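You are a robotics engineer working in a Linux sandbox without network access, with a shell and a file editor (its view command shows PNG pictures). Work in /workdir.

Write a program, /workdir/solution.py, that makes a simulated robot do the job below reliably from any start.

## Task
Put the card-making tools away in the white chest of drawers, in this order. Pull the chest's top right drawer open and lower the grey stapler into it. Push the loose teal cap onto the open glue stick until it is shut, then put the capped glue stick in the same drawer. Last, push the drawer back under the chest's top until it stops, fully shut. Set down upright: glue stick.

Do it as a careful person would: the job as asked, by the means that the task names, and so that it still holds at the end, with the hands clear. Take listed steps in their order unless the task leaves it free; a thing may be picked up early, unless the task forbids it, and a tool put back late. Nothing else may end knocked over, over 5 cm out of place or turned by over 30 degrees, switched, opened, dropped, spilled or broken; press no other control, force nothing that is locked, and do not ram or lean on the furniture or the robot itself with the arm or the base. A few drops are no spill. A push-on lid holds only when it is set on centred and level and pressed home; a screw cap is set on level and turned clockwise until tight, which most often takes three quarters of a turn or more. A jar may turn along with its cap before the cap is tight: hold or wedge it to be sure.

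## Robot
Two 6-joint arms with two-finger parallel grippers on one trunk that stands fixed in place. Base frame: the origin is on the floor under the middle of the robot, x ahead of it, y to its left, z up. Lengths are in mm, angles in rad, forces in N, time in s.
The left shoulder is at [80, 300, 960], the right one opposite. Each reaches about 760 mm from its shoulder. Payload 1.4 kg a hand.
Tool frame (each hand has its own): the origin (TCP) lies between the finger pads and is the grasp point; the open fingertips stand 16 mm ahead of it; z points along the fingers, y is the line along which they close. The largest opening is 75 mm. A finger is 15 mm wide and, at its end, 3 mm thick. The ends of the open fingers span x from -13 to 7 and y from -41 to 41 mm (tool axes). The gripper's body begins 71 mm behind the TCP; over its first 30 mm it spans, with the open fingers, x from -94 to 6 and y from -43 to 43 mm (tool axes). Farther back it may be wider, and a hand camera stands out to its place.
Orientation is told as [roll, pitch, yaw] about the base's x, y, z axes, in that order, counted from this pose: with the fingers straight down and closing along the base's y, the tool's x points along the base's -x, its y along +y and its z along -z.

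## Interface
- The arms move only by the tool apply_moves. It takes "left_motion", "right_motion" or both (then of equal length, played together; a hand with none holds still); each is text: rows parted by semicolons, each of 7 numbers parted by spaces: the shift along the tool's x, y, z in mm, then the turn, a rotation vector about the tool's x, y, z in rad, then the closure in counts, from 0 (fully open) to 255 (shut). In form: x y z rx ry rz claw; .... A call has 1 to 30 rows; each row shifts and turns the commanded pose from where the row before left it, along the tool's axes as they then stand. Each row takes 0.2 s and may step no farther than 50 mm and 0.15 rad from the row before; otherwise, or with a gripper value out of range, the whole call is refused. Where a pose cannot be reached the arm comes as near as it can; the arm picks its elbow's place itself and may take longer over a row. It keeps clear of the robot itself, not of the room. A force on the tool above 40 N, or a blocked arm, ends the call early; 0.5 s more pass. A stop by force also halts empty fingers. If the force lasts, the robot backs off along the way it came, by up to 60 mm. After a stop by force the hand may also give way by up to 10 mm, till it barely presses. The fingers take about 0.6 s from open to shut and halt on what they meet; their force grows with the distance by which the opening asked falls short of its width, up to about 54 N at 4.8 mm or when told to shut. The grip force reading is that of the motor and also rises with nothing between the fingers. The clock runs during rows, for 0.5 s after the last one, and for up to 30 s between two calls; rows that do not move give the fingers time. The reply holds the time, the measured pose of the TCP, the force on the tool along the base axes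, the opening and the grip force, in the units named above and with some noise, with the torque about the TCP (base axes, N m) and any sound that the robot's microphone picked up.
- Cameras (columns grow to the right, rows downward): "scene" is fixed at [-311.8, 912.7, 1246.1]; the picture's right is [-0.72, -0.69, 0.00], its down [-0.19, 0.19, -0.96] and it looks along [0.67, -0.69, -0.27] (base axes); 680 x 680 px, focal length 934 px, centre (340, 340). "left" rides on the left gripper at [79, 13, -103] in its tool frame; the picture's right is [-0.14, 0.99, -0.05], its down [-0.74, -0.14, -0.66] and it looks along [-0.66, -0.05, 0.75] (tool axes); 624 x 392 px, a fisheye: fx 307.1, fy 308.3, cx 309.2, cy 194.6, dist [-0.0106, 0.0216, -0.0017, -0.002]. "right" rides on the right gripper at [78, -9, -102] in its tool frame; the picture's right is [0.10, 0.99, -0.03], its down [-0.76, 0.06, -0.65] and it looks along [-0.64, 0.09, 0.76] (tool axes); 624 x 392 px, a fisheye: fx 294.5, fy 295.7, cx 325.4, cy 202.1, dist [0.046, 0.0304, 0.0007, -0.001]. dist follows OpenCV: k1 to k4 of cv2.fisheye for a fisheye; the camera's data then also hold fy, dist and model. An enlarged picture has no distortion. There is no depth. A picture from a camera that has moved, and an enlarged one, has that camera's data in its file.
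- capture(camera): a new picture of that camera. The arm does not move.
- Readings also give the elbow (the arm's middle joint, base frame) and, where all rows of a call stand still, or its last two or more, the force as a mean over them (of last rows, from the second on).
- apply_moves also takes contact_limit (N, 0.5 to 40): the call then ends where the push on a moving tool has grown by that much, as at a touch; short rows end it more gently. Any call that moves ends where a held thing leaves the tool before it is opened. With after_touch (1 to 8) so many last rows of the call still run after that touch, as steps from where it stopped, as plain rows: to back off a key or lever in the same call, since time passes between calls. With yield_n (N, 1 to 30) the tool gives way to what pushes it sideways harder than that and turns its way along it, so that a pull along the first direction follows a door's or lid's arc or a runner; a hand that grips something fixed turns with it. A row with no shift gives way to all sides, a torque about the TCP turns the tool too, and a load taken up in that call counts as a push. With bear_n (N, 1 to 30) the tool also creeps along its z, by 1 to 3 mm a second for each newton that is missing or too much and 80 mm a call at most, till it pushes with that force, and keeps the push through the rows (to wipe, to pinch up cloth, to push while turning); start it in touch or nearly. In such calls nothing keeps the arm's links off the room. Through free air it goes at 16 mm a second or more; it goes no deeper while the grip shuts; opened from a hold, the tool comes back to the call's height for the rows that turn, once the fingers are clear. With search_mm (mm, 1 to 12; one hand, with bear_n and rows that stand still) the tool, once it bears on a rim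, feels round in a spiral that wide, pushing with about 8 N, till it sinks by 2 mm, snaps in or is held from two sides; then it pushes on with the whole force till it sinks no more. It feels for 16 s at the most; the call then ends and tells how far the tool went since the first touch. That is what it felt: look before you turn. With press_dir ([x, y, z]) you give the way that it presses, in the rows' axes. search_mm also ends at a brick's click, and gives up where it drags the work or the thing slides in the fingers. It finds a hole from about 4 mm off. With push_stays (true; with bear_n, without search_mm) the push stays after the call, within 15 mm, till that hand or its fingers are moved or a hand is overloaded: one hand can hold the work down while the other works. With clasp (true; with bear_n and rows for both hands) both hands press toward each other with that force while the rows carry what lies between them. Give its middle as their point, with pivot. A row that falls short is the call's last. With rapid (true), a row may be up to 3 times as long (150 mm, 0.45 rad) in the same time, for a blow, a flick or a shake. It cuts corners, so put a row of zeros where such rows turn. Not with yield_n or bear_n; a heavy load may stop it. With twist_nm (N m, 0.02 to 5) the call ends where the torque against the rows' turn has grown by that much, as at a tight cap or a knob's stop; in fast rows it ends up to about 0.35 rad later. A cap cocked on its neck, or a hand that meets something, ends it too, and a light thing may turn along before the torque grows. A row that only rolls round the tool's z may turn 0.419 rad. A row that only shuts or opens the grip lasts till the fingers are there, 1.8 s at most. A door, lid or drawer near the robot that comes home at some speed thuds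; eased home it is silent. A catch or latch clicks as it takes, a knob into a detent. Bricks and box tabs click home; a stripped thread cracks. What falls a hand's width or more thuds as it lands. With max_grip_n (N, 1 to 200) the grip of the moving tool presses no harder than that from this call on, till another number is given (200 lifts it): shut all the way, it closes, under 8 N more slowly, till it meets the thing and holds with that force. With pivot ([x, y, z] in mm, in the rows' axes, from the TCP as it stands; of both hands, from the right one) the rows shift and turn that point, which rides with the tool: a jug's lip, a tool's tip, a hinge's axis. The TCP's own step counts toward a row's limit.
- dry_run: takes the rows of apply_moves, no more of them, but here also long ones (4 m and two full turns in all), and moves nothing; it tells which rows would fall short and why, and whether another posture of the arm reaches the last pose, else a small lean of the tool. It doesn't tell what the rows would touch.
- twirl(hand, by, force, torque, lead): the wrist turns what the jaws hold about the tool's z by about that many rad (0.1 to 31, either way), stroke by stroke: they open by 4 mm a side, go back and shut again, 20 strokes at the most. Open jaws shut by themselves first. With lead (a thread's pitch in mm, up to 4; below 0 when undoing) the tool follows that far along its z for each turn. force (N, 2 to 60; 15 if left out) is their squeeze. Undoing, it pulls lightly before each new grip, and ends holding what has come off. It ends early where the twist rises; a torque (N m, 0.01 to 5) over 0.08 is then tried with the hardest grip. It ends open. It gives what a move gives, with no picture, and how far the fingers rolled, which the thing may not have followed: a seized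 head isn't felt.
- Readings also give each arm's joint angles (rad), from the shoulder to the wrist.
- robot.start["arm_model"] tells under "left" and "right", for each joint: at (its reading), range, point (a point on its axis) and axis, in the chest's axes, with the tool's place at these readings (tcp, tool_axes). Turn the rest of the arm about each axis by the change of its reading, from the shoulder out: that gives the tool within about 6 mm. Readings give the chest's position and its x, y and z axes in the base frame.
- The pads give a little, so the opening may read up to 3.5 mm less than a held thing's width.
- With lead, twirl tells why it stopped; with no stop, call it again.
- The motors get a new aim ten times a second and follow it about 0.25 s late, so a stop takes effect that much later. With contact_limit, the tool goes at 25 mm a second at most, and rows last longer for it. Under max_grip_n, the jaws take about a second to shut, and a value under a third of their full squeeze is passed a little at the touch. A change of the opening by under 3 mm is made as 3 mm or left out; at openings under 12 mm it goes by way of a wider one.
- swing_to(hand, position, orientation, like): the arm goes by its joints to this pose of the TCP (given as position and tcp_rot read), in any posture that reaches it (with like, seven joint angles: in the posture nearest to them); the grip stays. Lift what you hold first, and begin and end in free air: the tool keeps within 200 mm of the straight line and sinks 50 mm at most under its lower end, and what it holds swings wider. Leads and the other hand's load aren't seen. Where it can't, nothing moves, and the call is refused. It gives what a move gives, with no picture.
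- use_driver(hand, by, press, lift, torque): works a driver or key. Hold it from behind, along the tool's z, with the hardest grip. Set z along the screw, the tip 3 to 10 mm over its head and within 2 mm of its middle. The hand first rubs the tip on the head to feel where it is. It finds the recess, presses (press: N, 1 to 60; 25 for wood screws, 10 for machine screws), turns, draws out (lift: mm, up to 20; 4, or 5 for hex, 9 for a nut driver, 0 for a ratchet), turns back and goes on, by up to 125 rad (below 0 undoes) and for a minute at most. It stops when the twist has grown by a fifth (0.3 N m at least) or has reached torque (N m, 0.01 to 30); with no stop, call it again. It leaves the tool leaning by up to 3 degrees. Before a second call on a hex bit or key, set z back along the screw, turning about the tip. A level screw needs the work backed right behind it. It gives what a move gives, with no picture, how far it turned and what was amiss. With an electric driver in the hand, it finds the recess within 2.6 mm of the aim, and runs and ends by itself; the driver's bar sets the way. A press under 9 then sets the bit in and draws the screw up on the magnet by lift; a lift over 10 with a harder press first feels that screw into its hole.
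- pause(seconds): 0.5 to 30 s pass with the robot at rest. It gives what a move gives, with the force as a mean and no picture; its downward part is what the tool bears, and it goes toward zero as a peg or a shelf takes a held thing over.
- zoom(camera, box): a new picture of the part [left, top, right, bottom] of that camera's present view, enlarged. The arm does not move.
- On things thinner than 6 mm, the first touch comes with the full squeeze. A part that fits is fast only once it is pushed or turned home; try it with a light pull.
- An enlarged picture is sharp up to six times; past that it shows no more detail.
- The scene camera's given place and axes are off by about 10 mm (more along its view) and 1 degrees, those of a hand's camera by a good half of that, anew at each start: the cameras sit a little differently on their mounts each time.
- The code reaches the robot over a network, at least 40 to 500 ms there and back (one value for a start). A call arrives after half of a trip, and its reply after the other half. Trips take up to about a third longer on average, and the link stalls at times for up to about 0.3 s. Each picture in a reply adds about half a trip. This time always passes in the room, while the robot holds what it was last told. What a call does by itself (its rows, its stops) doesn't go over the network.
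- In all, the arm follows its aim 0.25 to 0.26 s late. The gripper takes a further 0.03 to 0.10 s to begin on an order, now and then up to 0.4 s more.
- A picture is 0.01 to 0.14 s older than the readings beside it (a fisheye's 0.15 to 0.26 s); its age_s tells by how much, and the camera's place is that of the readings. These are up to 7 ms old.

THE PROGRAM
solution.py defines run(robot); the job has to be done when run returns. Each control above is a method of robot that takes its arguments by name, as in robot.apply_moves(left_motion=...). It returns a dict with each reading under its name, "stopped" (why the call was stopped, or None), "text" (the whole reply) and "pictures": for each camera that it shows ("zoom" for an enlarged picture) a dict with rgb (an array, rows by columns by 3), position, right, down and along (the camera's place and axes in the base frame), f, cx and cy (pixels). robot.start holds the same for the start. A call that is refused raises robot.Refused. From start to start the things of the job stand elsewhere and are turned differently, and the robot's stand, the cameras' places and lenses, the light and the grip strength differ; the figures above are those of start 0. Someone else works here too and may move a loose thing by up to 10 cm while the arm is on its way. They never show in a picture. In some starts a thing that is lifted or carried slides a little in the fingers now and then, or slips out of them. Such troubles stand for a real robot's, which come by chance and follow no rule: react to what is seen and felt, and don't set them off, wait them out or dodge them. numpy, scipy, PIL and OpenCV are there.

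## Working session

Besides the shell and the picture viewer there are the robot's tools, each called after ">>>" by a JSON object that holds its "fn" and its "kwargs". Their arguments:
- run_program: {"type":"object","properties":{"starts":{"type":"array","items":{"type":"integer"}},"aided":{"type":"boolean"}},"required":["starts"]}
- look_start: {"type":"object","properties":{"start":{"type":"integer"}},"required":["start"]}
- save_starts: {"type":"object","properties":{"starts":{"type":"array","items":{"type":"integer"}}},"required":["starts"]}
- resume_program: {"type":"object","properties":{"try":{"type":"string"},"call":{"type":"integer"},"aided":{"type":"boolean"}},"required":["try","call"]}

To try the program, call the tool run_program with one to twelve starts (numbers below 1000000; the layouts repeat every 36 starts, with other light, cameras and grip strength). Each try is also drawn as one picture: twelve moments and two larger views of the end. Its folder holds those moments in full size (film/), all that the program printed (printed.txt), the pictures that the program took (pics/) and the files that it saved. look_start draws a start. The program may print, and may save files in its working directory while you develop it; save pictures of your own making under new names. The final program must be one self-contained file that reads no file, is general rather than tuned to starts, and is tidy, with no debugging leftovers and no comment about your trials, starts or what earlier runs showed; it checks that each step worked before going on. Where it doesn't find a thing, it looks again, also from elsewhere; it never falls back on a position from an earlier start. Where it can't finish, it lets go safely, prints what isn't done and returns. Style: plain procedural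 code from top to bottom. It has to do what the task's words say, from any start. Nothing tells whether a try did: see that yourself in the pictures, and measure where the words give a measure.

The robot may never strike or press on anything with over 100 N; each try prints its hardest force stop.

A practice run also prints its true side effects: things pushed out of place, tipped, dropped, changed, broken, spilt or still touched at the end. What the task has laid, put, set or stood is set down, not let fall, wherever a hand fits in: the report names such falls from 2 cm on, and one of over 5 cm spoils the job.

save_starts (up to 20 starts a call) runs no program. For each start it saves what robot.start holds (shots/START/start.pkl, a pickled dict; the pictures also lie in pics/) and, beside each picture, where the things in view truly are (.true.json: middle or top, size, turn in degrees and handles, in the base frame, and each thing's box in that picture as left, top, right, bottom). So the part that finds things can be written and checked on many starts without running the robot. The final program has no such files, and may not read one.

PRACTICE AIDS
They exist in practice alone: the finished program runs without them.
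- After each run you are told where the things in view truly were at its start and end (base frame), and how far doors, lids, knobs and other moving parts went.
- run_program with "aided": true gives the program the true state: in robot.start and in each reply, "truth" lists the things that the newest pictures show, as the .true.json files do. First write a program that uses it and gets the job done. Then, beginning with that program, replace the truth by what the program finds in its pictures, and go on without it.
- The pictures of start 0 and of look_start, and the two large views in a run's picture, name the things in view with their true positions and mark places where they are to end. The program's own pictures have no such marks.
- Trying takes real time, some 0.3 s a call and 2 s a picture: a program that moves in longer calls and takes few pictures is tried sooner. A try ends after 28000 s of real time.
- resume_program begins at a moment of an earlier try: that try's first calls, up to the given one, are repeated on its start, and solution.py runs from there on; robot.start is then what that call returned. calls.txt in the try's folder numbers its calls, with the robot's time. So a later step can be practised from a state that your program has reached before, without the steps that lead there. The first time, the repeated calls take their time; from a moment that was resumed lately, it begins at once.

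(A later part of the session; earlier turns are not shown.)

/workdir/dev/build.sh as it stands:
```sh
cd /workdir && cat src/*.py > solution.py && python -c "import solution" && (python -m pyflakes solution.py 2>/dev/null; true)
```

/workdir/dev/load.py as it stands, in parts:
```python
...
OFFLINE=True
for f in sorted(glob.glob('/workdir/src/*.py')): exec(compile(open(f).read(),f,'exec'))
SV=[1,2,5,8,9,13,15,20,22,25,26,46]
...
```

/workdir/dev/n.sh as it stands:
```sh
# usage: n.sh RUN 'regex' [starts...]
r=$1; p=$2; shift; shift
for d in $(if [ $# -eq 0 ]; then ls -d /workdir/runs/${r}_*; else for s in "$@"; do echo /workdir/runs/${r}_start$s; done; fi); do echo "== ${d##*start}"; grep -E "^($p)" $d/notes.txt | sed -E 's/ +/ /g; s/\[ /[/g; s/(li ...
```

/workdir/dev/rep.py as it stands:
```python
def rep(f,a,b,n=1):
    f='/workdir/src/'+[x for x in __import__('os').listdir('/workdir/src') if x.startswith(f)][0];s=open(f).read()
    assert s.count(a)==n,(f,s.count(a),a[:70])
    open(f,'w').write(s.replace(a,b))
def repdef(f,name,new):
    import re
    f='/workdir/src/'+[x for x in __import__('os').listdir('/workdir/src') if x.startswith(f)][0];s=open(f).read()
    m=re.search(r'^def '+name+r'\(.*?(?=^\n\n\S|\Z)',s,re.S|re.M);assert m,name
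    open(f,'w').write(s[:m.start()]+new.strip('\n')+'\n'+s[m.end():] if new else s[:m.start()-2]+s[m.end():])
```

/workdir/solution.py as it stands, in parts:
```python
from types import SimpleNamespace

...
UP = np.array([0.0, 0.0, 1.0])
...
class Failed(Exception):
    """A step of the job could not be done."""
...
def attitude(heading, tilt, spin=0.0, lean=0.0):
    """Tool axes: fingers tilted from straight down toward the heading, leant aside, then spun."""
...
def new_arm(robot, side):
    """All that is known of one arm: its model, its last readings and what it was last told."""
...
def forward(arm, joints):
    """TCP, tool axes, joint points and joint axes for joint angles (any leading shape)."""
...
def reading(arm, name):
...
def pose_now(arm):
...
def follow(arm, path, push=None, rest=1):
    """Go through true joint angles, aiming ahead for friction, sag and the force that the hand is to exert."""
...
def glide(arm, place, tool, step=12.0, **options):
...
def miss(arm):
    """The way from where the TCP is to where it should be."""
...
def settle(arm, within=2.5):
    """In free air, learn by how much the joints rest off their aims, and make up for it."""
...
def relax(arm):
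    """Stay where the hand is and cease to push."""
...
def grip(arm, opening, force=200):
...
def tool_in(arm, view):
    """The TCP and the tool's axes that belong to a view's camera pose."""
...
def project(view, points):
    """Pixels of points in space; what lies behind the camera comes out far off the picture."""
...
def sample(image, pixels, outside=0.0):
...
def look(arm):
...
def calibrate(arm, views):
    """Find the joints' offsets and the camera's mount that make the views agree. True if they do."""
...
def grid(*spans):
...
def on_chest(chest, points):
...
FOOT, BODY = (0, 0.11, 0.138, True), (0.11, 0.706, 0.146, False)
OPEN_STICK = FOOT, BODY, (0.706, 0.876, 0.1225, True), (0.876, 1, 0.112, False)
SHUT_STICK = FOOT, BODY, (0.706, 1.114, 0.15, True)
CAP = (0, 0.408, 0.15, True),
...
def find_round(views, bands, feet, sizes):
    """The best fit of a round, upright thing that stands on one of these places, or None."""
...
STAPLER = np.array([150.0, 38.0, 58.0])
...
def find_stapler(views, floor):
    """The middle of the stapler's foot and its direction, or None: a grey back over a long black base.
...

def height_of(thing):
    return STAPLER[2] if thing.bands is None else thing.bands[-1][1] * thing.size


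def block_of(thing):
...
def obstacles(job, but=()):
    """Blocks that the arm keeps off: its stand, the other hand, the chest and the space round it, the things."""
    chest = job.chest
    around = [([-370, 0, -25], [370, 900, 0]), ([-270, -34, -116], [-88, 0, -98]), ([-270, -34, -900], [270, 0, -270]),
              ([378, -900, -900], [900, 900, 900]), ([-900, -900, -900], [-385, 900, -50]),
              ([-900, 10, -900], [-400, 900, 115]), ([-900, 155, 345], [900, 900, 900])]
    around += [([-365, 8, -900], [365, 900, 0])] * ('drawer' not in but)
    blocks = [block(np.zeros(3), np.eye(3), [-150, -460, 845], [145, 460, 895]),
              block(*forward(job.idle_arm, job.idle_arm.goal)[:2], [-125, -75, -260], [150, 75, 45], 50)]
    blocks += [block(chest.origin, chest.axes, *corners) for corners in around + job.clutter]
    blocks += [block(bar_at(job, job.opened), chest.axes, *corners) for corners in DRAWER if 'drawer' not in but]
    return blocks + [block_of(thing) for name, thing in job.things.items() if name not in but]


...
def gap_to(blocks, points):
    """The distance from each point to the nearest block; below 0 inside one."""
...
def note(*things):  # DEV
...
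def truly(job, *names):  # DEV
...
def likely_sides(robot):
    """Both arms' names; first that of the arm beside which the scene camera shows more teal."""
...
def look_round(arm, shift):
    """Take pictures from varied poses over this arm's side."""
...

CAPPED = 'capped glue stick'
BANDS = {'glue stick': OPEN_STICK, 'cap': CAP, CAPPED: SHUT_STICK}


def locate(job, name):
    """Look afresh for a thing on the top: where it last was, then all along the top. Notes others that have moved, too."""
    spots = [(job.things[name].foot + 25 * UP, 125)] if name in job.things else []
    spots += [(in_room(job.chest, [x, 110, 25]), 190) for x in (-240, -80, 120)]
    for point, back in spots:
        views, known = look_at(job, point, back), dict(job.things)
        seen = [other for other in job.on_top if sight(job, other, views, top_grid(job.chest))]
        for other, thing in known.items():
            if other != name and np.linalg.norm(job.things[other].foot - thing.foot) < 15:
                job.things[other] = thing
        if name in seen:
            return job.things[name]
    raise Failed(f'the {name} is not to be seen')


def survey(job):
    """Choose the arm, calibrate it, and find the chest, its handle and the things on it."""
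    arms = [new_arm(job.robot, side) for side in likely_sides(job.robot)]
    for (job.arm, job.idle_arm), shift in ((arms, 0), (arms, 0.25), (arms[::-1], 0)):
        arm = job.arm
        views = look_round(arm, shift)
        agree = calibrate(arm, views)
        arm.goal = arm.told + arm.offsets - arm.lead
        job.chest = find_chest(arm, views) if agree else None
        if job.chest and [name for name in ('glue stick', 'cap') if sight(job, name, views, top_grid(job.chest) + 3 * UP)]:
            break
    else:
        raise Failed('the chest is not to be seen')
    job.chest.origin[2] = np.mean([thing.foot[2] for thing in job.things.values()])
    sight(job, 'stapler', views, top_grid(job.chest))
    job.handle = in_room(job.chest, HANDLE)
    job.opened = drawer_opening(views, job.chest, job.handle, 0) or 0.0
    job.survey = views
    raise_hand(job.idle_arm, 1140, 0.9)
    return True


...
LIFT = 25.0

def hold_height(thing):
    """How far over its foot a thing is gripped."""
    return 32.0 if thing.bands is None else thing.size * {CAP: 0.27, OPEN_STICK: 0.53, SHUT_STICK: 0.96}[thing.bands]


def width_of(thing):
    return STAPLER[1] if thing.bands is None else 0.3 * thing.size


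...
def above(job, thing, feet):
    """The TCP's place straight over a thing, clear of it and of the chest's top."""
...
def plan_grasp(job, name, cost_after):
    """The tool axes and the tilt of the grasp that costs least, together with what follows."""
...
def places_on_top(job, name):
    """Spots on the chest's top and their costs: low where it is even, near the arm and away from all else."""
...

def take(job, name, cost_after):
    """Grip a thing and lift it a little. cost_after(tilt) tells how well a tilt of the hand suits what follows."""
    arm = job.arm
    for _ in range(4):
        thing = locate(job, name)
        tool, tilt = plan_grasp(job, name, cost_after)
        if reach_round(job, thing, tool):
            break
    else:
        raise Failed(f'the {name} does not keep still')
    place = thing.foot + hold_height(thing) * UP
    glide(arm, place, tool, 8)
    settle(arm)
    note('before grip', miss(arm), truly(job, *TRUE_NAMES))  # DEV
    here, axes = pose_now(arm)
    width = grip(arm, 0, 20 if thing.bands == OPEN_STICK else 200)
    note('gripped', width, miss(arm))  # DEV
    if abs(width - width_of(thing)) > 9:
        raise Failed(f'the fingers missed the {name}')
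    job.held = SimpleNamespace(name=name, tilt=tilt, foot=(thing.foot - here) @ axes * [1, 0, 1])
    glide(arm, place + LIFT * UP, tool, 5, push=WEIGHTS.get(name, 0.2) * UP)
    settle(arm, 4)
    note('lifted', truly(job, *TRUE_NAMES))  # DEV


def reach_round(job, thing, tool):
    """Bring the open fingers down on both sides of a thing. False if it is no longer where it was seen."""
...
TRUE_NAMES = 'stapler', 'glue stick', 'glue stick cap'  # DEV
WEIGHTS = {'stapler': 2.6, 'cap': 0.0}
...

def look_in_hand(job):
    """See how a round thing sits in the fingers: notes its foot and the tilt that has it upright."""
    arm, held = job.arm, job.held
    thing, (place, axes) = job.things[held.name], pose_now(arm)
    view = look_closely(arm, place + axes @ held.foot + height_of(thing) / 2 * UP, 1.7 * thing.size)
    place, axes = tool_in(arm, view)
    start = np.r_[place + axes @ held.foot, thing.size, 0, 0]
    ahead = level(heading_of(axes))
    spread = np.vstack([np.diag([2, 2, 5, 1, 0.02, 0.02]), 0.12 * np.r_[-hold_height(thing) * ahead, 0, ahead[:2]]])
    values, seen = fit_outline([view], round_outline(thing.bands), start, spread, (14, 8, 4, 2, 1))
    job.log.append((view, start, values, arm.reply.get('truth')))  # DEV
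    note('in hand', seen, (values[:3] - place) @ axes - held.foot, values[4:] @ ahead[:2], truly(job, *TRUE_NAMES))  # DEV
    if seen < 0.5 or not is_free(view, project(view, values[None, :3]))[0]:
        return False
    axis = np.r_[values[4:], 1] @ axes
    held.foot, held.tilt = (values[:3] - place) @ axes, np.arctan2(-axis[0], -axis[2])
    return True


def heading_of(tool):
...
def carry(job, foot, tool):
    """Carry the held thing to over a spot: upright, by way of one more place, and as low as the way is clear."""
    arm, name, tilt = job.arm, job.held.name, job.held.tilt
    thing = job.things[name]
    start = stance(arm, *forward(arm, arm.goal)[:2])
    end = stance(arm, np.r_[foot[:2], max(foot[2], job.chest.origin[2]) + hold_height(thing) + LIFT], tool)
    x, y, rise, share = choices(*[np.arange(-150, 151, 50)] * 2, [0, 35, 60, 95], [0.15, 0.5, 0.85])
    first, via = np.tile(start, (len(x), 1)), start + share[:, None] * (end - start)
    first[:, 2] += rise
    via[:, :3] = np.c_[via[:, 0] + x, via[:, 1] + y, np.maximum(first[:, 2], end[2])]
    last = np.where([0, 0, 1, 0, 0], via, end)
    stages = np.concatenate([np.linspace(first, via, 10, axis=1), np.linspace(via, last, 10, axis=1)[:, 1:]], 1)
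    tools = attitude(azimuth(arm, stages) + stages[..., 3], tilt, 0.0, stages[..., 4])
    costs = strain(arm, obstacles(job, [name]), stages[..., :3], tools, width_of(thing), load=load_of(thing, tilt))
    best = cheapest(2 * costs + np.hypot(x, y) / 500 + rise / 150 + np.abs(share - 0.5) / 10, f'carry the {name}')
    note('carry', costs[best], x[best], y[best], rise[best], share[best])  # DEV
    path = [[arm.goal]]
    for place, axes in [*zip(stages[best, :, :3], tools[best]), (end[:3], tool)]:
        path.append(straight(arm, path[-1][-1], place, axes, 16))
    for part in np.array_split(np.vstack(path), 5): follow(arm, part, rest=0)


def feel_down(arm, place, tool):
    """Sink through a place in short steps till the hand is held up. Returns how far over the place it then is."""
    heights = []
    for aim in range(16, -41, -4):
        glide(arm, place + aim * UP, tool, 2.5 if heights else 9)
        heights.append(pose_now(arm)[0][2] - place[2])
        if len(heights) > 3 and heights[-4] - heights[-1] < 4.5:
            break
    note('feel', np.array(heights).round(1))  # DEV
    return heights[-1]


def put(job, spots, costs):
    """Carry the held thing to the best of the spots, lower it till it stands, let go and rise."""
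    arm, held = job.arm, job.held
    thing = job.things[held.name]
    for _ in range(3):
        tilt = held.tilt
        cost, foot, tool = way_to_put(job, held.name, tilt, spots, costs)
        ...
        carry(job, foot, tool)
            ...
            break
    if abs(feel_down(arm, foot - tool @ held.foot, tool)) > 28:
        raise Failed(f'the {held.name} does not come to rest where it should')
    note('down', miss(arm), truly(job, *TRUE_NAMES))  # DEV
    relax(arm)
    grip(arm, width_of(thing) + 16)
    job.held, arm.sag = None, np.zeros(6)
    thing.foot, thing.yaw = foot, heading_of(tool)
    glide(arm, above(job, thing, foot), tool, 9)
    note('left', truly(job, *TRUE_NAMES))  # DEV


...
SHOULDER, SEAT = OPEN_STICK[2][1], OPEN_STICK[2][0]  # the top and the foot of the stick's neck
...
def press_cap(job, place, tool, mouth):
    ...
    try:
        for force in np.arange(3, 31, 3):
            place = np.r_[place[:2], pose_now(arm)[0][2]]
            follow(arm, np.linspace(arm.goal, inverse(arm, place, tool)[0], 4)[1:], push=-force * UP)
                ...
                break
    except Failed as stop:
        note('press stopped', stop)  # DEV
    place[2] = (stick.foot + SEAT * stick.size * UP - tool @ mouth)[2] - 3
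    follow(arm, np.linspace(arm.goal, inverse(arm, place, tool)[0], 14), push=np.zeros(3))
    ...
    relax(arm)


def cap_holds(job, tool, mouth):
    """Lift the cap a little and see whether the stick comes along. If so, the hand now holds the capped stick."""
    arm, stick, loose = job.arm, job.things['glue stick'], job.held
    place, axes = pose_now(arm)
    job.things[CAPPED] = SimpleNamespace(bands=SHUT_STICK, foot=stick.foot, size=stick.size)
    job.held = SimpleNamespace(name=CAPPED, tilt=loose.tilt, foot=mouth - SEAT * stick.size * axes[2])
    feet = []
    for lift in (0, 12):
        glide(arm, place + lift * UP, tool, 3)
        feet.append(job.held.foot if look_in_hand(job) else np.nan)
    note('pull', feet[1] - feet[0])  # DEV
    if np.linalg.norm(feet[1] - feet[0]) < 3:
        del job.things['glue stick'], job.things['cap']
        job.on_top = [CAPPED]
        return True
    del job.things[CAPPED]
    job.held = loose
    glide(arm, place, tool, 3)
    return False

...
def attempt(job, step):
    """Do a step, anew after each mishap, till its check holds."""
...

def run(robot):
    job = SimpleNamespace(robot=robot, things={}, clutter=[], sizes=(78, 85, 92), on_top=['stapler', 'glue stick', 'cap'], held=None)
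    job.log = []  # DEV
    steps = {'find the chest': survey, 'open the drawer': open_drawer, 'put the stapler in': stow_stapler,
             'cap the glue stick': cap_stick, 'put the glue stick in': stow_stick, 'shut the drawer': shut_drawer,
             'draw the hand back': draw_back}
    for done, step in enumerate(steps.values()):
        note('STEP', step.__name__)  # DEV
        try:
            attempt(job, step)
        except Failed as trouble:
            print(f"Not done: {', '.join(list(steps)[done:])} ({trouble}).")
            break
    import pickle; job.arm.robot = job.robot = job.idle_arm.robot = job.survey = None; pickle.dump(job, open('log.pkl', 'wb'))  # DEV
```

```bash
cd /workdir && cp -r src dev/src_bak_020 && cd dev && cat > p40.py <<'E'
from rep import *
import re,glob
# things carry their own measures
repdef('d_','height_of','')
repdef('f_','hold_height','')
repdef('f_','width_of','')
for f in glob.glob('/workdir/src/*.py'):
    s=open(f).read()
    s=re.sub(r"hold_height\((thing|job\.things\['cap'\])\)",r'\1.hold',s)
    s=re.sub(r"width_of\((thing|job\.things\[name\])\)",r'\1.width',s)
    s=re.sub(r"height_of\(thing\)",r'thing.height',s)
    open(f,'w').write(s)
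repdef('e_','sight','''
CAPPED = 'capped glue stick'
BANDS = {'glue stick': OPEN_STICK, 'cap': CAP, CAPPED: SHUT_STICK}
HOLDS = {'glue stick': 0.53, 'cap': 0.27, CAPPED: 0.96}


def new_thing(name, found):
    """A thing's place and measures. hold tells how far over its foot the TCP is when it is gripped."""
    if name == 'stapler':
        return SimpleNamespace(bands=None, foot=found[:3], yaw=found[3], width=STAPLER[1], height=STAPLER[2], hold=32.0)
    bands, size = BANDS[name], found[3]
    return SimpleNamespace(bands=bands, foot=found[:3], size=size, width=0.3 * size, height=bands[-1][1] * size,
                           hold=HOLDS[name] * size)


def sight(job, name, views, floor):
    """Find a thing among the places of floor and note where it is. True if it is found."""
    found = find_stapler(views, floor) if name == 'stapler' else find_round(views, BANDS[name], floor, (78, 85, 92))
    if found is not None:
        job.things[name] = new_thing(name, found)
    return found is not None
''')
rep('e_','''CAPPED = 'capped glue stick'
BANDS = {'glue stick': OPEN_STICK, 'cap': CAP, CAPPED: SHUT_STICK}


def locate''','def locate')
rep('d_','around + job.clutter','around')
rep('e_','''    arms = [new_arm(job.robot, side) for side in likely_sides(job.robot)]
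    for (job.arm, job.idle_arm), shift in ((arms, 0), (arms, 0.25), (arms[::-1], 0)):
        arm = job.arm
        views = look_round(arm, shift)
        agree = calibrate(arm, views)
''','''    arms = job.arm, job.idle_arm
    for (job.arm, job.idle_arm), shift in ((arms, 0), (arms, 0.25), (arms[::-1], 0)):
        arm = job.arm
        views = look_round(arm, shift - 0.05 * job.mishaps)
        agree = calibrate(arm, views)
        if not agree:
            arm.offsets, arm.mount = np.zeros(6), arm.stated_mount
''')
repdef('f_','take','''
def take(job, name, cost_after):
    """Grip a thing and lift it a little. cost_after(tilt) tells how well a tilt of the hand suits what follows."""
    arm = job.arm
    for _ in range(4):
        thing = locate(job, name)
        tool, tilt = plan_grasp(job, name, cost_after)
        if reach_round(job, thing, tool):
            break
    else:
        raise Failed(f'the {name} does not keep still')
    place = thing.foot + thing.hold * UP
    glide(arm, place, tool, 8)
    settle(arm)
    note('before grip', miss(arm), truly(job, *TRUE_NAMES))  # DEV
    here, axes = pose_now(arm)
    width = grip(arm, 0, 20 if thing.bands == OPEN_STICK else 200)
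    note('gripped', width, miss(arm))  # DEV
    if abs(width - thing.width) > 9:
        raise Failed(f'the fingers missed the {name}')
    job.held = SimpleNamespace(name=name, tilt=tilt, foot=(thing.foot - here) @ axes * [1, 0, 1], view=look(arm), slid=0)
    glide(arm, place + LIFT * UP, tool, 5, push=WEIGHTS.get(name, 0.2) * UP)
    settle(arm, 4)
    note('lifted', truly(job, *TRUE_NAMES))  # DEV
    check_hold(job)
''')
rep('f_','''def look_in_hand(job):''','''def edges_at(arm, view, points):
    """The edges that a view shows at points in tool axes: complex numbers of twice their direction, up to 1 long."""
    down, right = np.gradient(cv2.GaussianBlur(np.log(view.rgb + 12.0), (0, 0), 1.2), axis=(0, 1))
    edges = ((right + 1j * down) ** 2).mean(2)
    edges *= view.free / (np.abs(edges) + 0.0016)
    place, axes = tool_in(arm, view)
    pixels = project(view, place + points @ axes.T)
    return sample(edges.real, pixels) + 1j * sample(edges.imag, pixels)


def slide_in_hand(job):
    """How far the held thing has slid down in the fingers since its last picture. Notes where it sits now."""
    arm, held = job.arm, job.held
    thing, axes, view = job.things[held.name], attitude(0.0, held.tilt), look(arm)
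    if thing.bands is None:
        skin = grid(np.arange(-82, 83), np.arange(-23, 23.1, 0.5), [48])
    else:
        skin = grid([-0.4 * thing.width], np.arange(-8, 9), np.arange(-8, min(thing.height, BODY[1] * thing.size) + 8, 0.5))
    points, slides = held.foot + skin.reshape(-1, 3) @ axes, np.arange(-6, 37)
    before, after = edges_at(arm, held.view, points), edges_at(arm, view, points - slides[:, None, None] * axes[2])
    slide = slides[((after @ before.conj()).real * (1 - np.abs(slides) / 150)).argmax()]
    note('slid', held.name, slide, (after @ before.conj()).real.max() / (np.abs(before) ** 2).sum(), (after @ before.conj()).real[np.abs(slides - slide) > 6].max() / (np.abs(before) ** 2).sum())  # DEV
    held.foot, held.view = held.foot - slide * axes[2], view
    thing.hold += slide
    return slide


def check_hold(job):
    """Bear with small slides in the fingers; after a large one the thing has to be gripped anew."""
    job.held.slid += slide_in_hand(job)
    if job.held.slid > 12:
        job.held.slid = 0
        raise Failed(f'the {job.held.name} slid in the fingers')


def look_in_hand(job):''')
rep('f_','''    for part in np.array_split(np.vstack(path), 5): follow(arm, part, rest=0)
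''','''    path = np.vstack(path)
    length = np.linalg.norm(np.diff(forward(arm, path)[0], axis=0), axis=1).sum()
    for stretch in np.array_split(path, int(length / 110) + 1):
        follow(arm, stretch)
        check_hold(job)
''')
rep('f_','''    if abs(feel_down(arm, foot - tool @ held.foot, tool)) > 28:
        raise Failed(f'the {held.name} does not come to rest where it should')
    note('down', miss(arm), truly(job, *TRUE_NAMES))  # DEV
    relax(arm)
    grip(arm, thing.width + 16)
    job.held, arm.sag = None, np.zeros(6)
    thing.foot, thing.yaw = foot, heading_of(tool)
    glide(arm, above(job, thing, foot), tool, 9)
    note('left', truly(job, *TRUE_NAMES))  # DEV
''','''    set_down(job, foot, tool)
''')
rep('f_','''def put(job, spots, costs):
    """Carry the held thing to the best of the spots, lower it till it stands, let go and rise."""
''','''def set_down(job, foot, tool):
    """Lower the held thing onto the spot under it till it stands, let go and rise."""
    arm, held = job.arm, job.held
    thing = job.things[held.name]
    if abs(feel_down(arm, foot - tool @ held.foot, tool)) > 28:
        raise Failed(f'the {held.name} does not come to rest where it should')
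    note('down', miss(arm), truly(job, *TRUE_NAMES))  # DEV
    relax(arm)
    grip(arm, thing.width + 16)
    job.held, arm.sag = None, np.zeros(6)
    thing.foot, thing.yaw = foot, heading_of(tool)
    glide(arm, above(job, thing, foot), tool, 9)
    note('left', truly(job, *TRUE_NAMES))  # DEV


def put(job, spots, costs):
    """Carry the held thing to the best of the spots and set it down there."""
''')
rep('f_','''    heights = []
    for aim in range(16, -41, -4):
''','''    heights = []
    for aim in np.arange(min(16, pose_now(arm)[0][2] - place[2]), -41, -4):
''')
repdef('g_','cap_holds','''
def cap_holds(job, tool, mouth):
    """Lift the cap a little and see whether the stick comes along. If so, the hand now holds the capped stick."""
    arm, stick, loose = job.arm, job.things['glue stick'], job.held
    place, axes = pose_now(arm)
    job.things[CAPPED] = new_thing(CAPPED, np.r_[stick.foot, stick.size])
    job.held = SimpleNamespace(name=CAPPED, tilt=loose.tilt, foot=mouth - SEAT * stick.size * axes[2], view=look(arm), slid=0)
    glide(arm, place + 18 * UP, tool, 3)
    if slide_in_hand(job) < (pose_now(arm)[0] - place)[2] / 2:
        look_in_hand(job)
        job.things[CAPPED].hold = -job.held.foot @ axes[2]
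        del job.things['glue stick'], job.things['cap']
        job.on_top = [CAPPED]
        return True
    del job.things[CAPPED]
    job.held = loose
    glide(arm, place, tool, 3)
    return False
''')
rep('g_','''    try:
        for force in np.arange(3, 31, 3):''','''    with suppress(Failed):  # a stop by force means that it has been pressed hard enough
        for force in np.arange(3, 31, 3):''')
rep('g_','''    except Failed as stop:
        note('press stopped', stop)  # DEV
''','')
rep('a_','from types import','from contextlib import suppress\nfrom types import')
repdef('h_','let_go','''
def can_stand(job, name, foot):
    """Whether a spot is the one that a thing was taken from, or else on the chest's top and clear of the other things."""
    thing, (across, depth, _) = job.things[name], on_chest(job.chest, foot)
    gap = gap_to([block_of(other) for other in job.things.values() if other is not thing], foot + 20 * UP)
    clear = abs(across) < job.chest.width / 2 - 30 and depth > 30 and gap > (80 if thing.bands is None else 40)
    return clear or np.linalg.norm(foot - thing.foot) < 15


def let_go(job):
    """After a mishap: set down on the chest's top what is still held, or else open the fingers and rise."""
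    arm, held = job.arm, job.held
    place, tool = forward(arm, arm.goal)[:2]
    if held is None or reading(arm, 'grip_width') < 15:
        job.held = None
        if reading(arm, 'grip_width') > 3:
            grip(arm, reading(arm, 'grip_width') + 20)
        glide(arm, place - 20 * tool[:, 2] + 20 * UP, tool, 6, push=np.zeros(3))
        return
    foot = place + tool @ held.foot
    height = foot[2] - job.chest.origin[2]
    if can_stand(job, held.name, foot - height * UP):
        set_down(job, foot - height * UP, tool)
    else:
        glide(arm, place + (30 - min(height, 0)) * UP, tool, 6)
        put(job, *places_on_top(job, held.name))
''')
repdef('h_','run','''
def run(robot):
    arm, idle_arm = (new_arm(robot, side) for side in likely_sides(robot))
    job = SimpleNamespace(robot=robot, arm=arm, idle_arm=idle_arm, chest=None, things={}, held=None,
                          on_top=['stapler', 'glue stick', 'cap'])
    job.log = []  # DEV
    steps = {'find the chest': survey, 'open the drawer': open_drawer, 'put the stapler in': stow_stapler,
             'cap the glue stick': cap_stick, 'put the glue stick in': stow_stick, 'shut the drawer': shut_drawer}
    for done, step in enumerate(steps.values()):
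        note('STEP', step.__name__)  # DEV
        try:
            attempt(job, step)
        except Failed as trouble:
            print(f"Not done: {', '.join(list(steps)[done:])} ({trouble}).")
            break
    if done:
        with suppress(Failed):
            attempt(job, draw_back)
    import pickle; job.arm.robot = job.robot = job.idle_arm.robot = job.survey = None; pickle.dump(job, open('log.pkl', 'wb'))  # DEV
''')
E
python3 p40.py && cd .. && sh dev/build.sh && python3 -c "import ast;ast.parse(open('solution.py').read())" && (python3 -m pyflakes solution.py 2>/dev/null; grep -n "hold_height\|width_of\|height_of\|job.sizes" solution.py; df -h /workdir | tail -1; du -sh runs)
```

```text
/dev/vda        252G  5.0G   77G   7% /
3.3G	runs
```

```bash
cd /workdir/dev && python3 -c "
from rep import *
rep('f_','min(16, pose_now(arm)[0][2] - place[2])','np.clip(pose_now(arm)[0][2] - place[2], 0, 16)')" && cd .. && sh dev/build.sh
```

```text
(no output)
```

>>> {"fn": "run_program", "kwargs": {"starts": [106,107,109,116,117,118,119,120], "aided": true}}

```text
start 106: the program ran to its end; ended at 396 s after 253 calls; force stops 0; side effects: none; picture: runs/021_start106/film.png
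truly, at the start (base frame, mm): top right craft chest drawer middle [724.0, 329.0, 712.0], slid to 0.0 (shut 0.0, open 333.0); stapler middle [573.0, 472.0, 850.0], turned -156.0 degrees; glue stick middle [500.0, 540.0, 877.0], turned -172.0 degrees; stapler arm middle [571.0, 471.0, 875.0], turned to -0.0 degrees (shut 0.0, open 9.0); glue stick cap middle [341.0, 551.0, 851.0], turned -50.0 degrees; top left craft chest drawer middle [465.0, 576.0, 712.0], slid to 0.0 (shut 0.0, open 333.0); dish cloth middle [755.0, 359.0, 835.0], its own corners [[533.0, 345.0, 835.0], [761.0, 145.0, 836.0], [965.0, 371.0, 835.0], [738.0, 569.0, 837.0]], 100% lying open; hole punch lever middle [686.0, 600.0, 891.0], turned to -0.0 degrees (shut 0.0, open 16.0); hole punch middle [693.0, 607.0, 853.0], turned -44.0 degrees
truly, at the end (base frame, mm): top right craft chest drawer middle [724.0, 329.0, 712.0], slid to -0.0 (shut 0.0, open 333.0); stapler middle [744.0, 303.0, 697.0], turned 162.0 degrees; glue stick middle [725.0, 262.0, 724.0], turned 93.0 degrees; dye pump middle [209.0, 735.0, 928.0], slid to -0.0 (shut 0.0, open 13.0)
truly, parts that move: top right craft chest drawer slides from 0 (shut) to 333 (open) mm: 0 at the start, 0 to 234.6 on the way, -0 at the end; stapler arm turns from 0 (shut) to 9 (open) degrees: -0 at the start, -0 to -0 on the way, -0 at the end; top left craft chest drawer slides from 0 (shut) to 333 (open) mm: 0 at the start, 0 to 0 on the way, 0 at the end; hole punch lever turns from 0 (shut) to 16 (open) degrees: -0 at the start, -0 to -0 on the way, -0 at the end; dye pump slides from 0 (shut) to 13 (open) mm: -0 at the start, -0 to -0 on the way, -0 at the end; second right craft chest drawer slides from 0 (shut) to 333 (open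) mm: 0 at the start, 0 to 0 on the way, 0 at the end; third right craft chest drawer slides from 0 (shut) to 333 (open) mm: 0 at the start, 0 to 0 on the way, 0 at the end; second left craft chest drawer slides from 0 (shut) to 333 (open) mm: 0 at the start, 0 to 0 on the way, 0 at the end

start 107: the program ran to its end; ended at 511 s after 296 calls; force stops 0; side effects: none; picture: runs/021_start107/film.png
truly, at the start (base frame, mm): top right craft chest drawer middle [691.0, 291.0, 711.0], slid to 0.0 (shut 0.0, open 333.0); stapler middle [500.0, 447.0, 849.0], turned 115.0 degrees; glue stick middle [483.0, 577.0, 879.0], turned -127.0 degrees; stapler arm middle [500.0, 448.0, 874.0], turned to -0.0 degrees (shut 0.0, open 9.0); glue stick cap middle [323.0, 556.0, 851.0], turned -103.0 degrees; top left craft chest drawer middle [450.0, 555.0, 711.0], slid to 0.0 (shut 0.0, open 333.0)
truly, at the end (base frame, mm): top right craft chest drawer middle [691.0, 291.0, 711.0], slid to -0.0 (shut 0.0, open 333.0); glue stick middle [734.0, 179.0, 722.0], turned 152.0 degrees; top left craft chest drawer middle [450.0, 555.0, 711.0], slid to 0.0 (shut 0.0, open 333.0)
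truly, parts that move: top right craft chest drawer slides from 0 (shut) to 333 (open) mm: 0 at the start, 0 to 236.4 on the way, -0 at the end; stapler arm turns from 0 (shut) to 9 (open) degrees: -0 at the start, -0 to -0 on the way, -0 at the end; top left craft chest drawer slides from 0 (shut) to 333 (open) mm: 0 at the start, 0 to 0 on the way, 0 at the end; dye pump slides from 0 (shut) to 13 (open) mm: -0 at the start, -0 to -0 on the way, -0 at the end; hole punch lever turns from 0 (shut) to 16 (open) degrees: -0 at the start, -0 to -0 on the way, -0 at the end; second right craft chest drawer slides from 0 (shut) to 333 (open) mm: 0 at the start, 0 to 0 on the way, 0 at the end; third right craft chest drawer slides from 0 (shut) to 333 (open) mm: 0 at the start, 0 to 0 on the way, 0 at the end; second left craft chest drawer slides from 0 (shut) to 333 (open) mm: 0 at the start, 0 to 0 on the way, 0 at the end
MISHAP cap_stick the cap does not keep still

start 109: the program ran to its end; ended at 412 s after 238 calls; force stops 0; side effects: none; picture: runs/021_start109/film.png
truly, at the start (base frame, mm): top right craft chest drawer middle [657.0, 298.0, 710.0], slid to 0.0 (shut 0.0, open 333.0); stapler middle [445.0, 478.0, 848.0], turned -115.0 degrees; glue stick middle [333.0, 534.0, 880.0], turned -63.0 degrees; stapler arm middle [444.0, 477.0, 873.0], turned to -0.0 degrees (shut 0.0, open 9.0); glue stick cap middle [267.0, 521.0, 851.0], turned -17.0 degrees; top left craft chest drawer middle [390.0, 536.0, 710.0], slid to 0.0 (shut 0.0, open 333.0); dish cloth middle [687.0, 329.0, 833.0], its own corners [[466.0, 307.0, 833.0], [702.0, 116.0, 834.0], [898.0, 348.0, 833.0], [663.0, 539.0, 835.0]], 100% lying open; hole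 punch lever middle [581.0, 573.0, 886.0], turned to -0.0 degrees (shut 0.0, open 16.0); hole punch middle [580.0, 583.0, 850.0], turned 6.0 degrees; second left craft chest drawer middle [390.0, 536.0, 536.0], slid to 0.0 (shut 0.0, open 333.0); second right craft chest drawer middle [657.0, 298.0, 536.0], slid to 0.0 (shut 0.0, open 333.0)
truly, at the end (base frame, mm): top right craft chest drawer middle [657.0, 298.0, 710.0], slid to -0.0 (shut 0.0, open 333.0); stapler middle [676.0, 266.0, 695.0], turned 161.0 degrees; glue stick middle [559.0, 319.0, 724.0], turned -152.0 degrees; glue stick cap middle [559.0, 319.0, 762.0], turned -128.0 degrees; hole punch lever middle [581.0, 573.0, 886.0], turned to -0.0 degrees (shut 0.0, open 16.0); top left craft chest drawer middle [390.0, 536.0, 710.0], slid to 0.0 (shut 0.0, open 333.0); dish cloth middle [687.0, 329.0, 833.0], its own corners [[466.0, 307.0, 833.0], [702.0, 116.0, 834.0], [898.0, 348.0, 833.0], [663.0, 539.0, 835.0]], 100% lying open; hole punch middle [580.0, 583.0, 850.0], turned 6.0 degrees
truly, parts that move: top right craft chest drawer slides from 0 (shut) to 333 (open) mm: 0 at the start, 0 to 228.4 on the way, -0 at the end; stapler arm turns from 0 (shut) to 9 (open) degrees: -0 at the start, -0 to -0 on the way, -0 at the end; top left craft chest drawer slides from 0 (shut) to 333 (open) mm: 0 at the start, 0 to 0 on the way, 0 at the end; hole punch lever turns from 0 (shut) to 16 (open) degrees: -0 at the start, -0 to -0 on the way, -0 at the end; second left craft chest drawer slides from 0 (shut) to 333 (open) mm: 0 at the start, 0 to 0 on the way, 0 at the end; second right craft chest drawer slides from 0 (shut) to 333 (open) mm: 0 at the start, 0 to 0 on the way, 0 at the end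; dye pump slides from 0 (shut) to 13 (open) mm: -0 at the start, -0 to -0 on the way, -0 at the end; third right craft chest drawer slides from 0 (shut) to 333 (open) mm: 0 at the start, 0 to 0 on the way, 0 at the end

start 116: the program ran to its end; ended at 401 s after 240 calls; force stops 0; side effects: none; picture: runs/021_start116/film.png
truly, at the start (base frame, mm): top right craft chest drawer middle [698.0, 304.0, 714.0], slid to 0.0 (shut 0.0, open 333.0); stapler middle [480.0, 424.0, 853.0], turned -102.0 degrees; glue stick middle [274.0, 534.0, 883.0], turned 150.0 degrees; stapler arm middle [480.0, 423.0, 878.0], turned to -0.0 degrees (shut 0.0, open 9.0); glue stick cap middle [324.0, 542.0, 855.0], turned -58.0 degrees; top left craft chest drawer middle [448.0, 560.0, 714.0], slid to 0.0 (shut 0.0, open 333.0); dish cloth middle [730.0, 333.0, 838.0], its own corners [[508.0, 326.0, 838.0], [730.0, 119.0, 839.0], [941.0, 338.0, 838.0], [720.0, 544.0, 839.0]], 100% lying open; hole punch lever middle [670.0, 576.0, 893.0], turned to -0.0 degrees (shut 0.0, open 16.0); hole punch middle [677.0, 583.0, 855.0], turned -46.0 degrees; second left craft chest drawer middle [447.0, 560.0, 541.0], slid to 0.0 (shut 0.0, open 333.0)
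truly, at the end (base frame, mm): top right craft chest drawer middle [698.0, 304.0, 714.0], slid to -0.0 (shut 0.0, open 333.0); stapler middle [697.0, 291.0, 700.0], turned 160.0 degrees; glue stick middle [629.0, 390.0, 727.0], turned 51.0 degrees; glue stick cap middle [629.0, 390.0, 762.0], turned -139.0 degrees; top left craft chest drawer middle [448.0, 560.0, 714.0], slid to 0.0 (shut 0.0, open 333.0)
truly, parts that move: top right craft chest drawer slides from 0 (shut) to 333 (open) mm: 0 at the start, 0 to 236.1 on the way, -0 at the end; stapler arm turns from 0 (shut) to 9 (open) degrees: -0 at the start, -0 to -0 on the way, -0 at the end; top left craft chest drawer slides from 0 (shut) to 333 (open) mm: 0 at the start, 0 to 0 on the way, 0 at the end; hole punch lever turns from 0 (shut) to 16 (open) degrees: -0 at the start, -0 to -0 on the way, -0 at the end; second left craft chest drawer slides from 0 (shut) to 333 (open) mm: 0 at the start, 0 to 0 on the way, 0 at the end; dye pump slides from 0 (shut) to 13 (open) mm: -0 at the start, -0 to -0 on the way, -0 at the end; second right craft chest drawer slides from 0 (shut) to 333 (open) mm: 0 at the start, 0 to 0 on the way, 0 at the end; third right craft chest drawer slides from 0 (shut) to 333 (open) mm: 0 at the start, 0 to 0 on the way, 0 at the end

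start 117: the program ran to its end; ended at 454 s after 275 calls; force stops 0; side effects: none; picture: runs/021_start117/film.png
truly, at the start (base frame, mm): top right craft chest drawer middle [746.0, 416.0, 724.0], slid to 0.0 (shut 0.0, open 333.0); stapler middle [500.0, 557.0, 863.0], turned 61.0 degrees; glue stick middle [416.0, 740.0, 890.0], turned 147.0 degrees; paper offcut middle [78.0, 672.0, 787.0], its own corners [[39.0, 625.0, 787.0], [133.0, 699.0, 787.0], [117.0, 719.0, 787.0], [23.0, 644.0, 787.0]], 100% lying open; glue stick cap middle [353.0, 667.0, 863.0], turned -40.0 degrees; dye pump middle [240.0, 831.0, 941.0], slid to -0.0 (shut 0.0, open 13.0); card blank middle [76.0, 795.0, 787.0], its own corners [[3.0, 804.0, 787.0], [92.0, 724.0, 787.0], [149.0, 787.0, 787.0], [59.0, 867.0, 787.0]], 100% lying open; walnut dye bottle middle [246.0, 843.0, 848.0], turned -27.0 degrees; tea bag pocket middle [-13.0, 729.0, 787.0], its own corners [[-28.0, 679.0, 787.0], [38.0, 725.0, 787.0], [1.0, 779.0, 787.0], [-65.0, 734.0, 787.0]], 100% lying open; tea bag pocket middle [-19.0, 864.0, 787.0], its own corners [[-69.0, 876.0, 787.0], [-22.0, 812.0, 787.0], [32.0, 851.0, 787.0], [-16.0, 915.0, 787.0]], 100% lying open; tea jug middle [311.0, 940.0, 837.0], turned 74.0 degrees; stapler arm middle [501.0, 558.0, 888.0], turned to -0.0 degrees (shut 0.0, open 9.0); tea bag pocket middle [-90.0, 801.0, 787.0], its own corners [[-142.0, 796.0, 787.0], [-75.0, 751.0, 787.0], [-39.0, 806.0, 787.0], [-105.0, 851.0, 787.0]], 100% lying open; wooden tray middle [131.0, 954.0, 798.0], turned -49.0 degrees; paper offcut middle [15.0, 925.0, 787.0], its own corners [[-15.0, 933.0, 787.0], [35.0, 900.0, 787.0], [46.0, 916.0, 787.0], [-4.0, 950.0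, 787.0]], 100% lying open; top left craft chest drawer middle [496.0, 673.0, 724.0], slid to 0.0 (shut 0.0, open 333.0)
truly, at the end (base frame, mm): top right craft chest drawer middle [746.0, 416.0, 724.0], slid to -0.0 (shut 0.0, open 333.0); stapler middle [770.0, 388.0, 710.0], turned -19.0 degrees; glue stick middle [693.0, 492.0, 733.0], turned 65.0 degrees
truly, parts that move: top right craft chest drawer slides from 0 (shut) to 333 (open) mm: 0 at the start, 0 to 236.2 on the way, -0 at the end; dye pump slides from 0 (shut) to 13 (open) mm: -0 at the start, -0 to -0 on the way, -0 at the end; stapler arm turns from 0 (shut) to 9 (open) degrees: -0 at the start, -0 to -0 on the way, -0 at the end; top left craft chest drawer slides from 0 (shut) to 333 (open) mm: 0 at the start, 0 to 0 on the way, 0 at the end; second right craft chest drawer slides from 0 (shut) to 333 (open) mm: 0 at the start, 0 to 0 on the way, 0 at the end; third right craft chest drawer slides from 0 (shut) to 333 (open) mm: 0 at the start, 0 to 0 on the way, 0 at the end; hole punch lever turns from 0 (shut) to 16 (open) degrees: -0 at the start, -0 to -0 on the way, -0 at the end; second left craft chest drawer slides from 0 (shut) to 333 (open) mm: 0 at the start, 0 to 0 on the way, 0 at the end

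start 118: the program ran to its end; ended at 371 s after 215 calls; force stops 0; side effects: none; picture: runs/021_start118/film.png
truly, at the start (base frame, mm): top right craft chest drawer middle [664.0, 262.0, 710.0], slid to 0.0 (shut 0.0, open 333.0); stapler middle [441.0, 423.0, 848.0], turned -10.0 degrees; glue stick middle [362.0, 523.0, 874.0], turned 125.0 degrees; stapler arm middle [442.0, 423.0, 873.0], turned to -0.0 degrees (shut 0.0, open 9.0); glue stick cap middle [274.0, 513.0, 849.0], turned -62.0 degrees; top left craft chest drawer middle [416.0, 520.0, 710.0], slid to 0.0 (shut 0.0, open 333.0); dish cloth middle [696.0, 290.0, 833.0], its own corners [[474.0, 286.0, 833.0], [693.0, 77.0, 834.0], [907.0, 293.0, 833.0], [688.0, 501.0, 835.0]], 100% lying open; hole punch lever middle [639.0, 534.0, 887.0], turned to -0.0 degrees (shut 0.0, open 16.0); hole punch middle [646.0, 541.0, 850.0], turned -46.0 degrees; second left craft chest drawer middle [416.0, 520.0, 537.0], slid to 0.0 (shut 0.0, open 333.0); second right craft chest drawer middle [664.0, 262.0, 537.0], slid to 0.0 (shut 0.0, open 333.0)
truly, at the end (base frame, mm): top right craft chest drawer middle [664.0, 262.0, 710.0], slid to -0.0 (shut 0.0, open 333.0); glue stick middle [654.0, 183.0, 721.0], turned 6.0 degrees; top left craft chest drawer middle [416.0, 520.0, 710.0], slid to 0.0 (shut 0.0, open 333.0); hole punch lever middle [639.0, 534.0, 887.0], turned to -0.0 degrees (shut 0.0, open 16.0); dish cloth middle [696.0, 290.0, 833.0], its own corners [[474.0, 286.0, 833.0], [693.0, 77.0, 834.0], [907.0, 293.0, 833.0], [688.0, 501.0, 835.0]], 100% lying open
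truly, parts that move: top right craft chest drawer slides from 0 (shut) to 333 (open) mm: 0 at the start, 0 to 224.6 on the way, -0 at the end; stapler arm turns from 0 (shut) to 9 (open) degrees: -0 at the start, -0 to -0 on the way, -0 at the end; top left craft chest drawer slides from 0 (shut) to 333 (open) mm: 0 at the start, 0 to 0 on the way, 0 at the end; hole punch lever turns from 0 (shut) to 16 (open) degrees: -0 at the start, -0 to -0 on the way, -0 at the end; second left craft chest drawer slides from 0 (shut) to 333 (open) mm: 0 at the start, 0 to 0 on the way, 0 at the end; second right craft chest drawer slides from 0 (shut) to 333 (open) mm: 0 at the start, 0 to 0 on the way, 0 at the end; dye pump slides from 0 (shut) to 13 (open) mm: -0 at the start, -0 to -0 on the way, -0 at the end; third right craft chest drawer slides from 0 (shut) to 333 (open) mm: 0 at the start, 0 to 0 on the way, 0 at the end

start 119: the program ran to its end; ended at 416 s after 247 calls; force stops 0; side effects: none; picture: runs/021_start119/film.png
truly, at the start (base frame, mm): top right craft chest drawer middle [733.0, 450.0, 723.0], slid to 0.0 (shut 0.0, open 333.0); stapler middle [510.0, 567.0, 861.0], turned -1.0 degrees; glue stick middle [457.0, 688.0, 893.0], turned -168.0 degrees; stapler arm middle [511.0, 567.0, 886.0], turned to -0.0 degrees (shut 0.0, open 9.0); glue stick cap middle [348.0, 678.0, 864.0], turned -43.0 degrees
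truly, at the end (base frame, mm): top right craft chest drawer middle [733.0, 450.0, 723.0], slid to -0.0 (shut 0.0, open 333.0); stapler middle [738.0, 428.0, 708.0], turned -17.0 degrees; glue stick middle [646.0, 527.0, 737.0], turned 106.0 degrees
truly, parts that move: top right craft chest drawer slides from 0 (shut) to 333 (open) mm: 0 at the start, 0 to 238.8 on the way, -0 at the end; stapler arm turns from 0 (shut) to 9 (open) degrees: -0 at the start, -0 to -0 on the way, -0 at the end; dye pump slides from 0 (shut) to 13 (open) mm: -0 at the start, -0 to -0 on the way, -0 at the end; top left craft chest drawer slides from 0 (shut) to 333 (open) mm: 0 at the start, 0 to 0 on the way, 0 at the end; second right craft chest drawer slides from 0 (shut) to 333 (open) mm: 0 at the start, 0 to 0 on the way, 0 at the end; third right craft chest drawer slides from 0 (shut) to 333 (open) mm: 0 at the start, 0 to 0 on the way, 0 at the end; hole punch lever turns from 0 (shut) to 16 (open) degrees: -0 at the start, -0 to -0 on the way, -0 at the end; second left craft chest drawer slides from 0 (shut) to 333 (open) mm: 0 at the start, 0 to 0 on the way, 0 at the end

start 120: the program ran to its end; ended at 402 s after 247 calls; force stops 0; side effects: none; picture: runs/021_start120/film.png
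truly, at the start (base frame, mm): top right craft chest drawer middle [373.0, -836.0, 721.0], slid to 0.0 (shut 0.0, open 333.0); stapler middle [510.0, -576.0, 860.0], turned -107.0 degrees; glue stick middle [560.0, -380.0, 887.0], turned -27.0 degrees; tea bag pocket middle [662.0, 38.0, 784.0], its own corners [[651.0, 89.0, 784.0], [614.0, 18.0, 784.0], [673.0, -13.0, 784.0], [709.0, 59.0, 784.0]], 100% lying open; dish cloth middle [405.0, -864.0, 845.0], its own corners [[374.0, -644.0, 845.0], [193.0, -887.0, 846.0], [433.0, -1074.0, 845.0], [614.0, -831.0, 846.0]], 100% lying open; tea bag pocket middle [599.0, -46.0, 784.0], its own corners [[548.0, -37.0, 784.0], [600.0, -98.0, 784.0], [650.0, -55.0, 784.0], [598.0, 6.0, 784.0]], 100% lying open; stapler arm middle [510.0, -577.0, 885.0], turned to -0.0 degrees (shut 0.0, open 9.0); swirl folder flap middle [776.0, 138.0, 786.0], turned to 0.2 degrees (shut 0.0, open 178.0); tea bag pocket middle [776.0, 138.0, 785.0], its own corners [[771.0, 190.0, 785.0], [726.0, 124.0, 785.0], [781.0, 87.0, 785.0], [826.0, 153.0, 785.0]], 100% lying open; swirl embossing folder middle [776.0, 138.0, 785.0], turned -126.0 degrees
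truly, at the end (base frame, mm): top right craft chest drawer middle [373.0, -836.0, 721.0], slid to 0.0 (shut 0.0, open 333.0); stapler middle [329.0, -808.0, 707.0], turned -108.0 degrees; glue stick middle [415.0, -740.0, 731.0], turned -138.0 degrees; paper offcut middle [552.0, -143.0, 784.0], its own corners [[501.0, -109.0, 784.0], [585.0, -195.0, 784.0], [603.0, -177.0, 784.0], [519.0, -92.0, 784.0]], 100% lying open
truly, parts that move: top right craft chest drawer slides from 0 (shut) to 333 (open) mm: 0 at the start, 0 to 208.4 on the way, 0 at the end; stapler arm turns from 0 (shut) to 9 (open) degrees: -0 at the start, -0 to -0 on the way, -0 at the end; swirl folder flap turns from 0 (shut) to 178 (open) degrees: 0.2 at the start, 0.2 to 0.2 on the way, 0.2 at the end; dye pump slides from 0 (shut) to 13 (open) mm: -0 at the start, -0 to -0 on the way, -0 at the end; top left craft chest drawer slides from 0 (shut) to 333 (open) mm: 0 at the start, 0 to 0 on the way, 0 at the end; second right craft chest drawer slides from 0 (shut) to 333 (open) mm: 0 at the start, 0 to 0 on the way, 0 at the end; third right craft chest drawer slides from 0 (shut) to 333 (open) mm: 0 at the start, 0 to 0 on the way, 0 at the end; brick folder flap turns from 0 (shut) to 178 (open) degrees: -0 at the start, -0 to -0 on the way, -0 at the end
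```

```bash
cd /workdir && cat > dev/slid.sh <<'E'
for d in /workdir/runs/$1_*; do printf "%s: " ${d##*start}; grep '^slid ' $d/notes.txt | sed -E 's/^slid //; s/capped glue stick/K/; s/glue stick/G/; s/stapler/S/; s/cap/C/' | awk '{ if ($1!=p) printf "| %s ", $1; p=$1; if ($2==0 && $3>1.6*$4) printf "."; else printf " %s(%s/%s) ", $2,$3,$4}'; echo; done
E
sh dev/slid.sh 021; W=110 sh dev/n.sh 021 'pressed'; grep -n -B32 "^MISHAP" runs/021_start107/notes.txt | cut -c1-130 | grep -v "stapler\|^.*fit "
```

```text
106: | S .. -1(0.4/0.25) ..| G  3(0.68/0.3) .| C .. 0(0.9/0.66) | K .....
107: | S ... 0(0.52/0.34)  0(0.45/0.29) | G ...| C ...| K ......
109: | S ... -5(0.44/0.16) .| G ..| C ...| K  0(0.79/0.51) ....
116: | S ... -1(0.41/0.1) | C ...| K .....
117: | S . 0(0.39/0.25) . 6(0.35/0.21) .| G ...| C ...| K ....
118: | S .....| C ...| K .......
119: | S .. 0(0.37/0.34) .| G ...| C ...| K ....
120: | S .....| G ...| C ...| K ....
== 106
pressed 0.28 [0.9 -0.4 33 0 0 ]
== 107
pressed 0.3 [0 0 35 0 0.]
== 109
pressed 0.28 [0 0 38 0 0.]
== 116
pressed 0.28 [0 0 36 0 0.]
== 117
pressed 0.29 [0.6 0.8 33 0 0 ]
== 118
pressed 0.28 [-0.8 0.6 32 1 1 ]
== 119
pressed 0.29 [0.6 0.8 37 0 0 ]
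== 120
pressed 0.28 [0 0 33 0 0.]
72-down [-6.12 -3.07 -9.97] [485, 109, 696, 0] [423, 479, 879, 1] [323, 556, 851, 0]
73-left [485, 109, 696, 0] [424, 480, 879, 0] [323, 556, 851, 0]
74-round 4 0.3 [416.22 478.12 835.02  86.56   0.     0.  ] 0.84
75-round 1 0.24 [314.07 554.93 835.5   85.32   0.     0.  ] 1.
76-round 4 0.28 [415.75 476.64 836.77  86.28   0.    -0.  ] 0.87
77-round 1 0.29 [315.23 554.76 834.67  85.44   0.     0.  ] 1.
78-move cap 0.5 0.09 0.22
79-round 1 0.33 [315.55 556.08 834.03  86.55  -0.     0.  ] 1.
80-in place [ 0.32  1.32 -0.64]
81-astride [2.76 3.54 3.37]
82-in place None
83-round 4 0.29 [415.6  476.48 836.74  86.31   0.    -0.  ] 0.87
84-round 1 0.28 [315.32 554.58 834.49  85.68   0.    -0.  ] 1.
85-move cap 0.5 0.1 0.22
86-round 1 0.35 [315.08 555.68 834.81  86.09   0.    -0.  ] 1.
87-in place [-0.24  1.1   0.32]
88-astride [2.2  3.73 2.72]
89-in place None
90-round 4 0.29 [414.74 476.01 837.53  85.9    0.    -0.  ] 0.87
91-round 1 0.27 [314.96 554.79 834.69  85.01   0.    -0.  ] 1.
92-move cap 0.5 0.1 0.22
93-round 1 0.35 [314.56 555.42 834.99  86.07   0.    -0.  ] 1.
94-in place [-0.4   0.62  0.3 ]
95-astride [1.77 3.34 3.18]
96-in place None
97-round 4 0.3 [415.26 476.74 836.71  86.31   0.    -0.  ] 0.87
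98-round 1 0.26 [314.82 554.54 834.9   85.25   0.     0.  ] 1.
99-move cap 0.5 0.09 0.22
100-round 1 0.34 [314.24 555.27 835.11  85.84   0.    -0.  ] 1.
101-in place [-0.57  0.73  0.21]
102-astride [1.55 3.4  2.97]
103-in place None
104:MISHAP cap_stick the cap does not keep still [485, 109, 696, 0] [424, 480, 879, 0] [323, 556, 851, 0]
```

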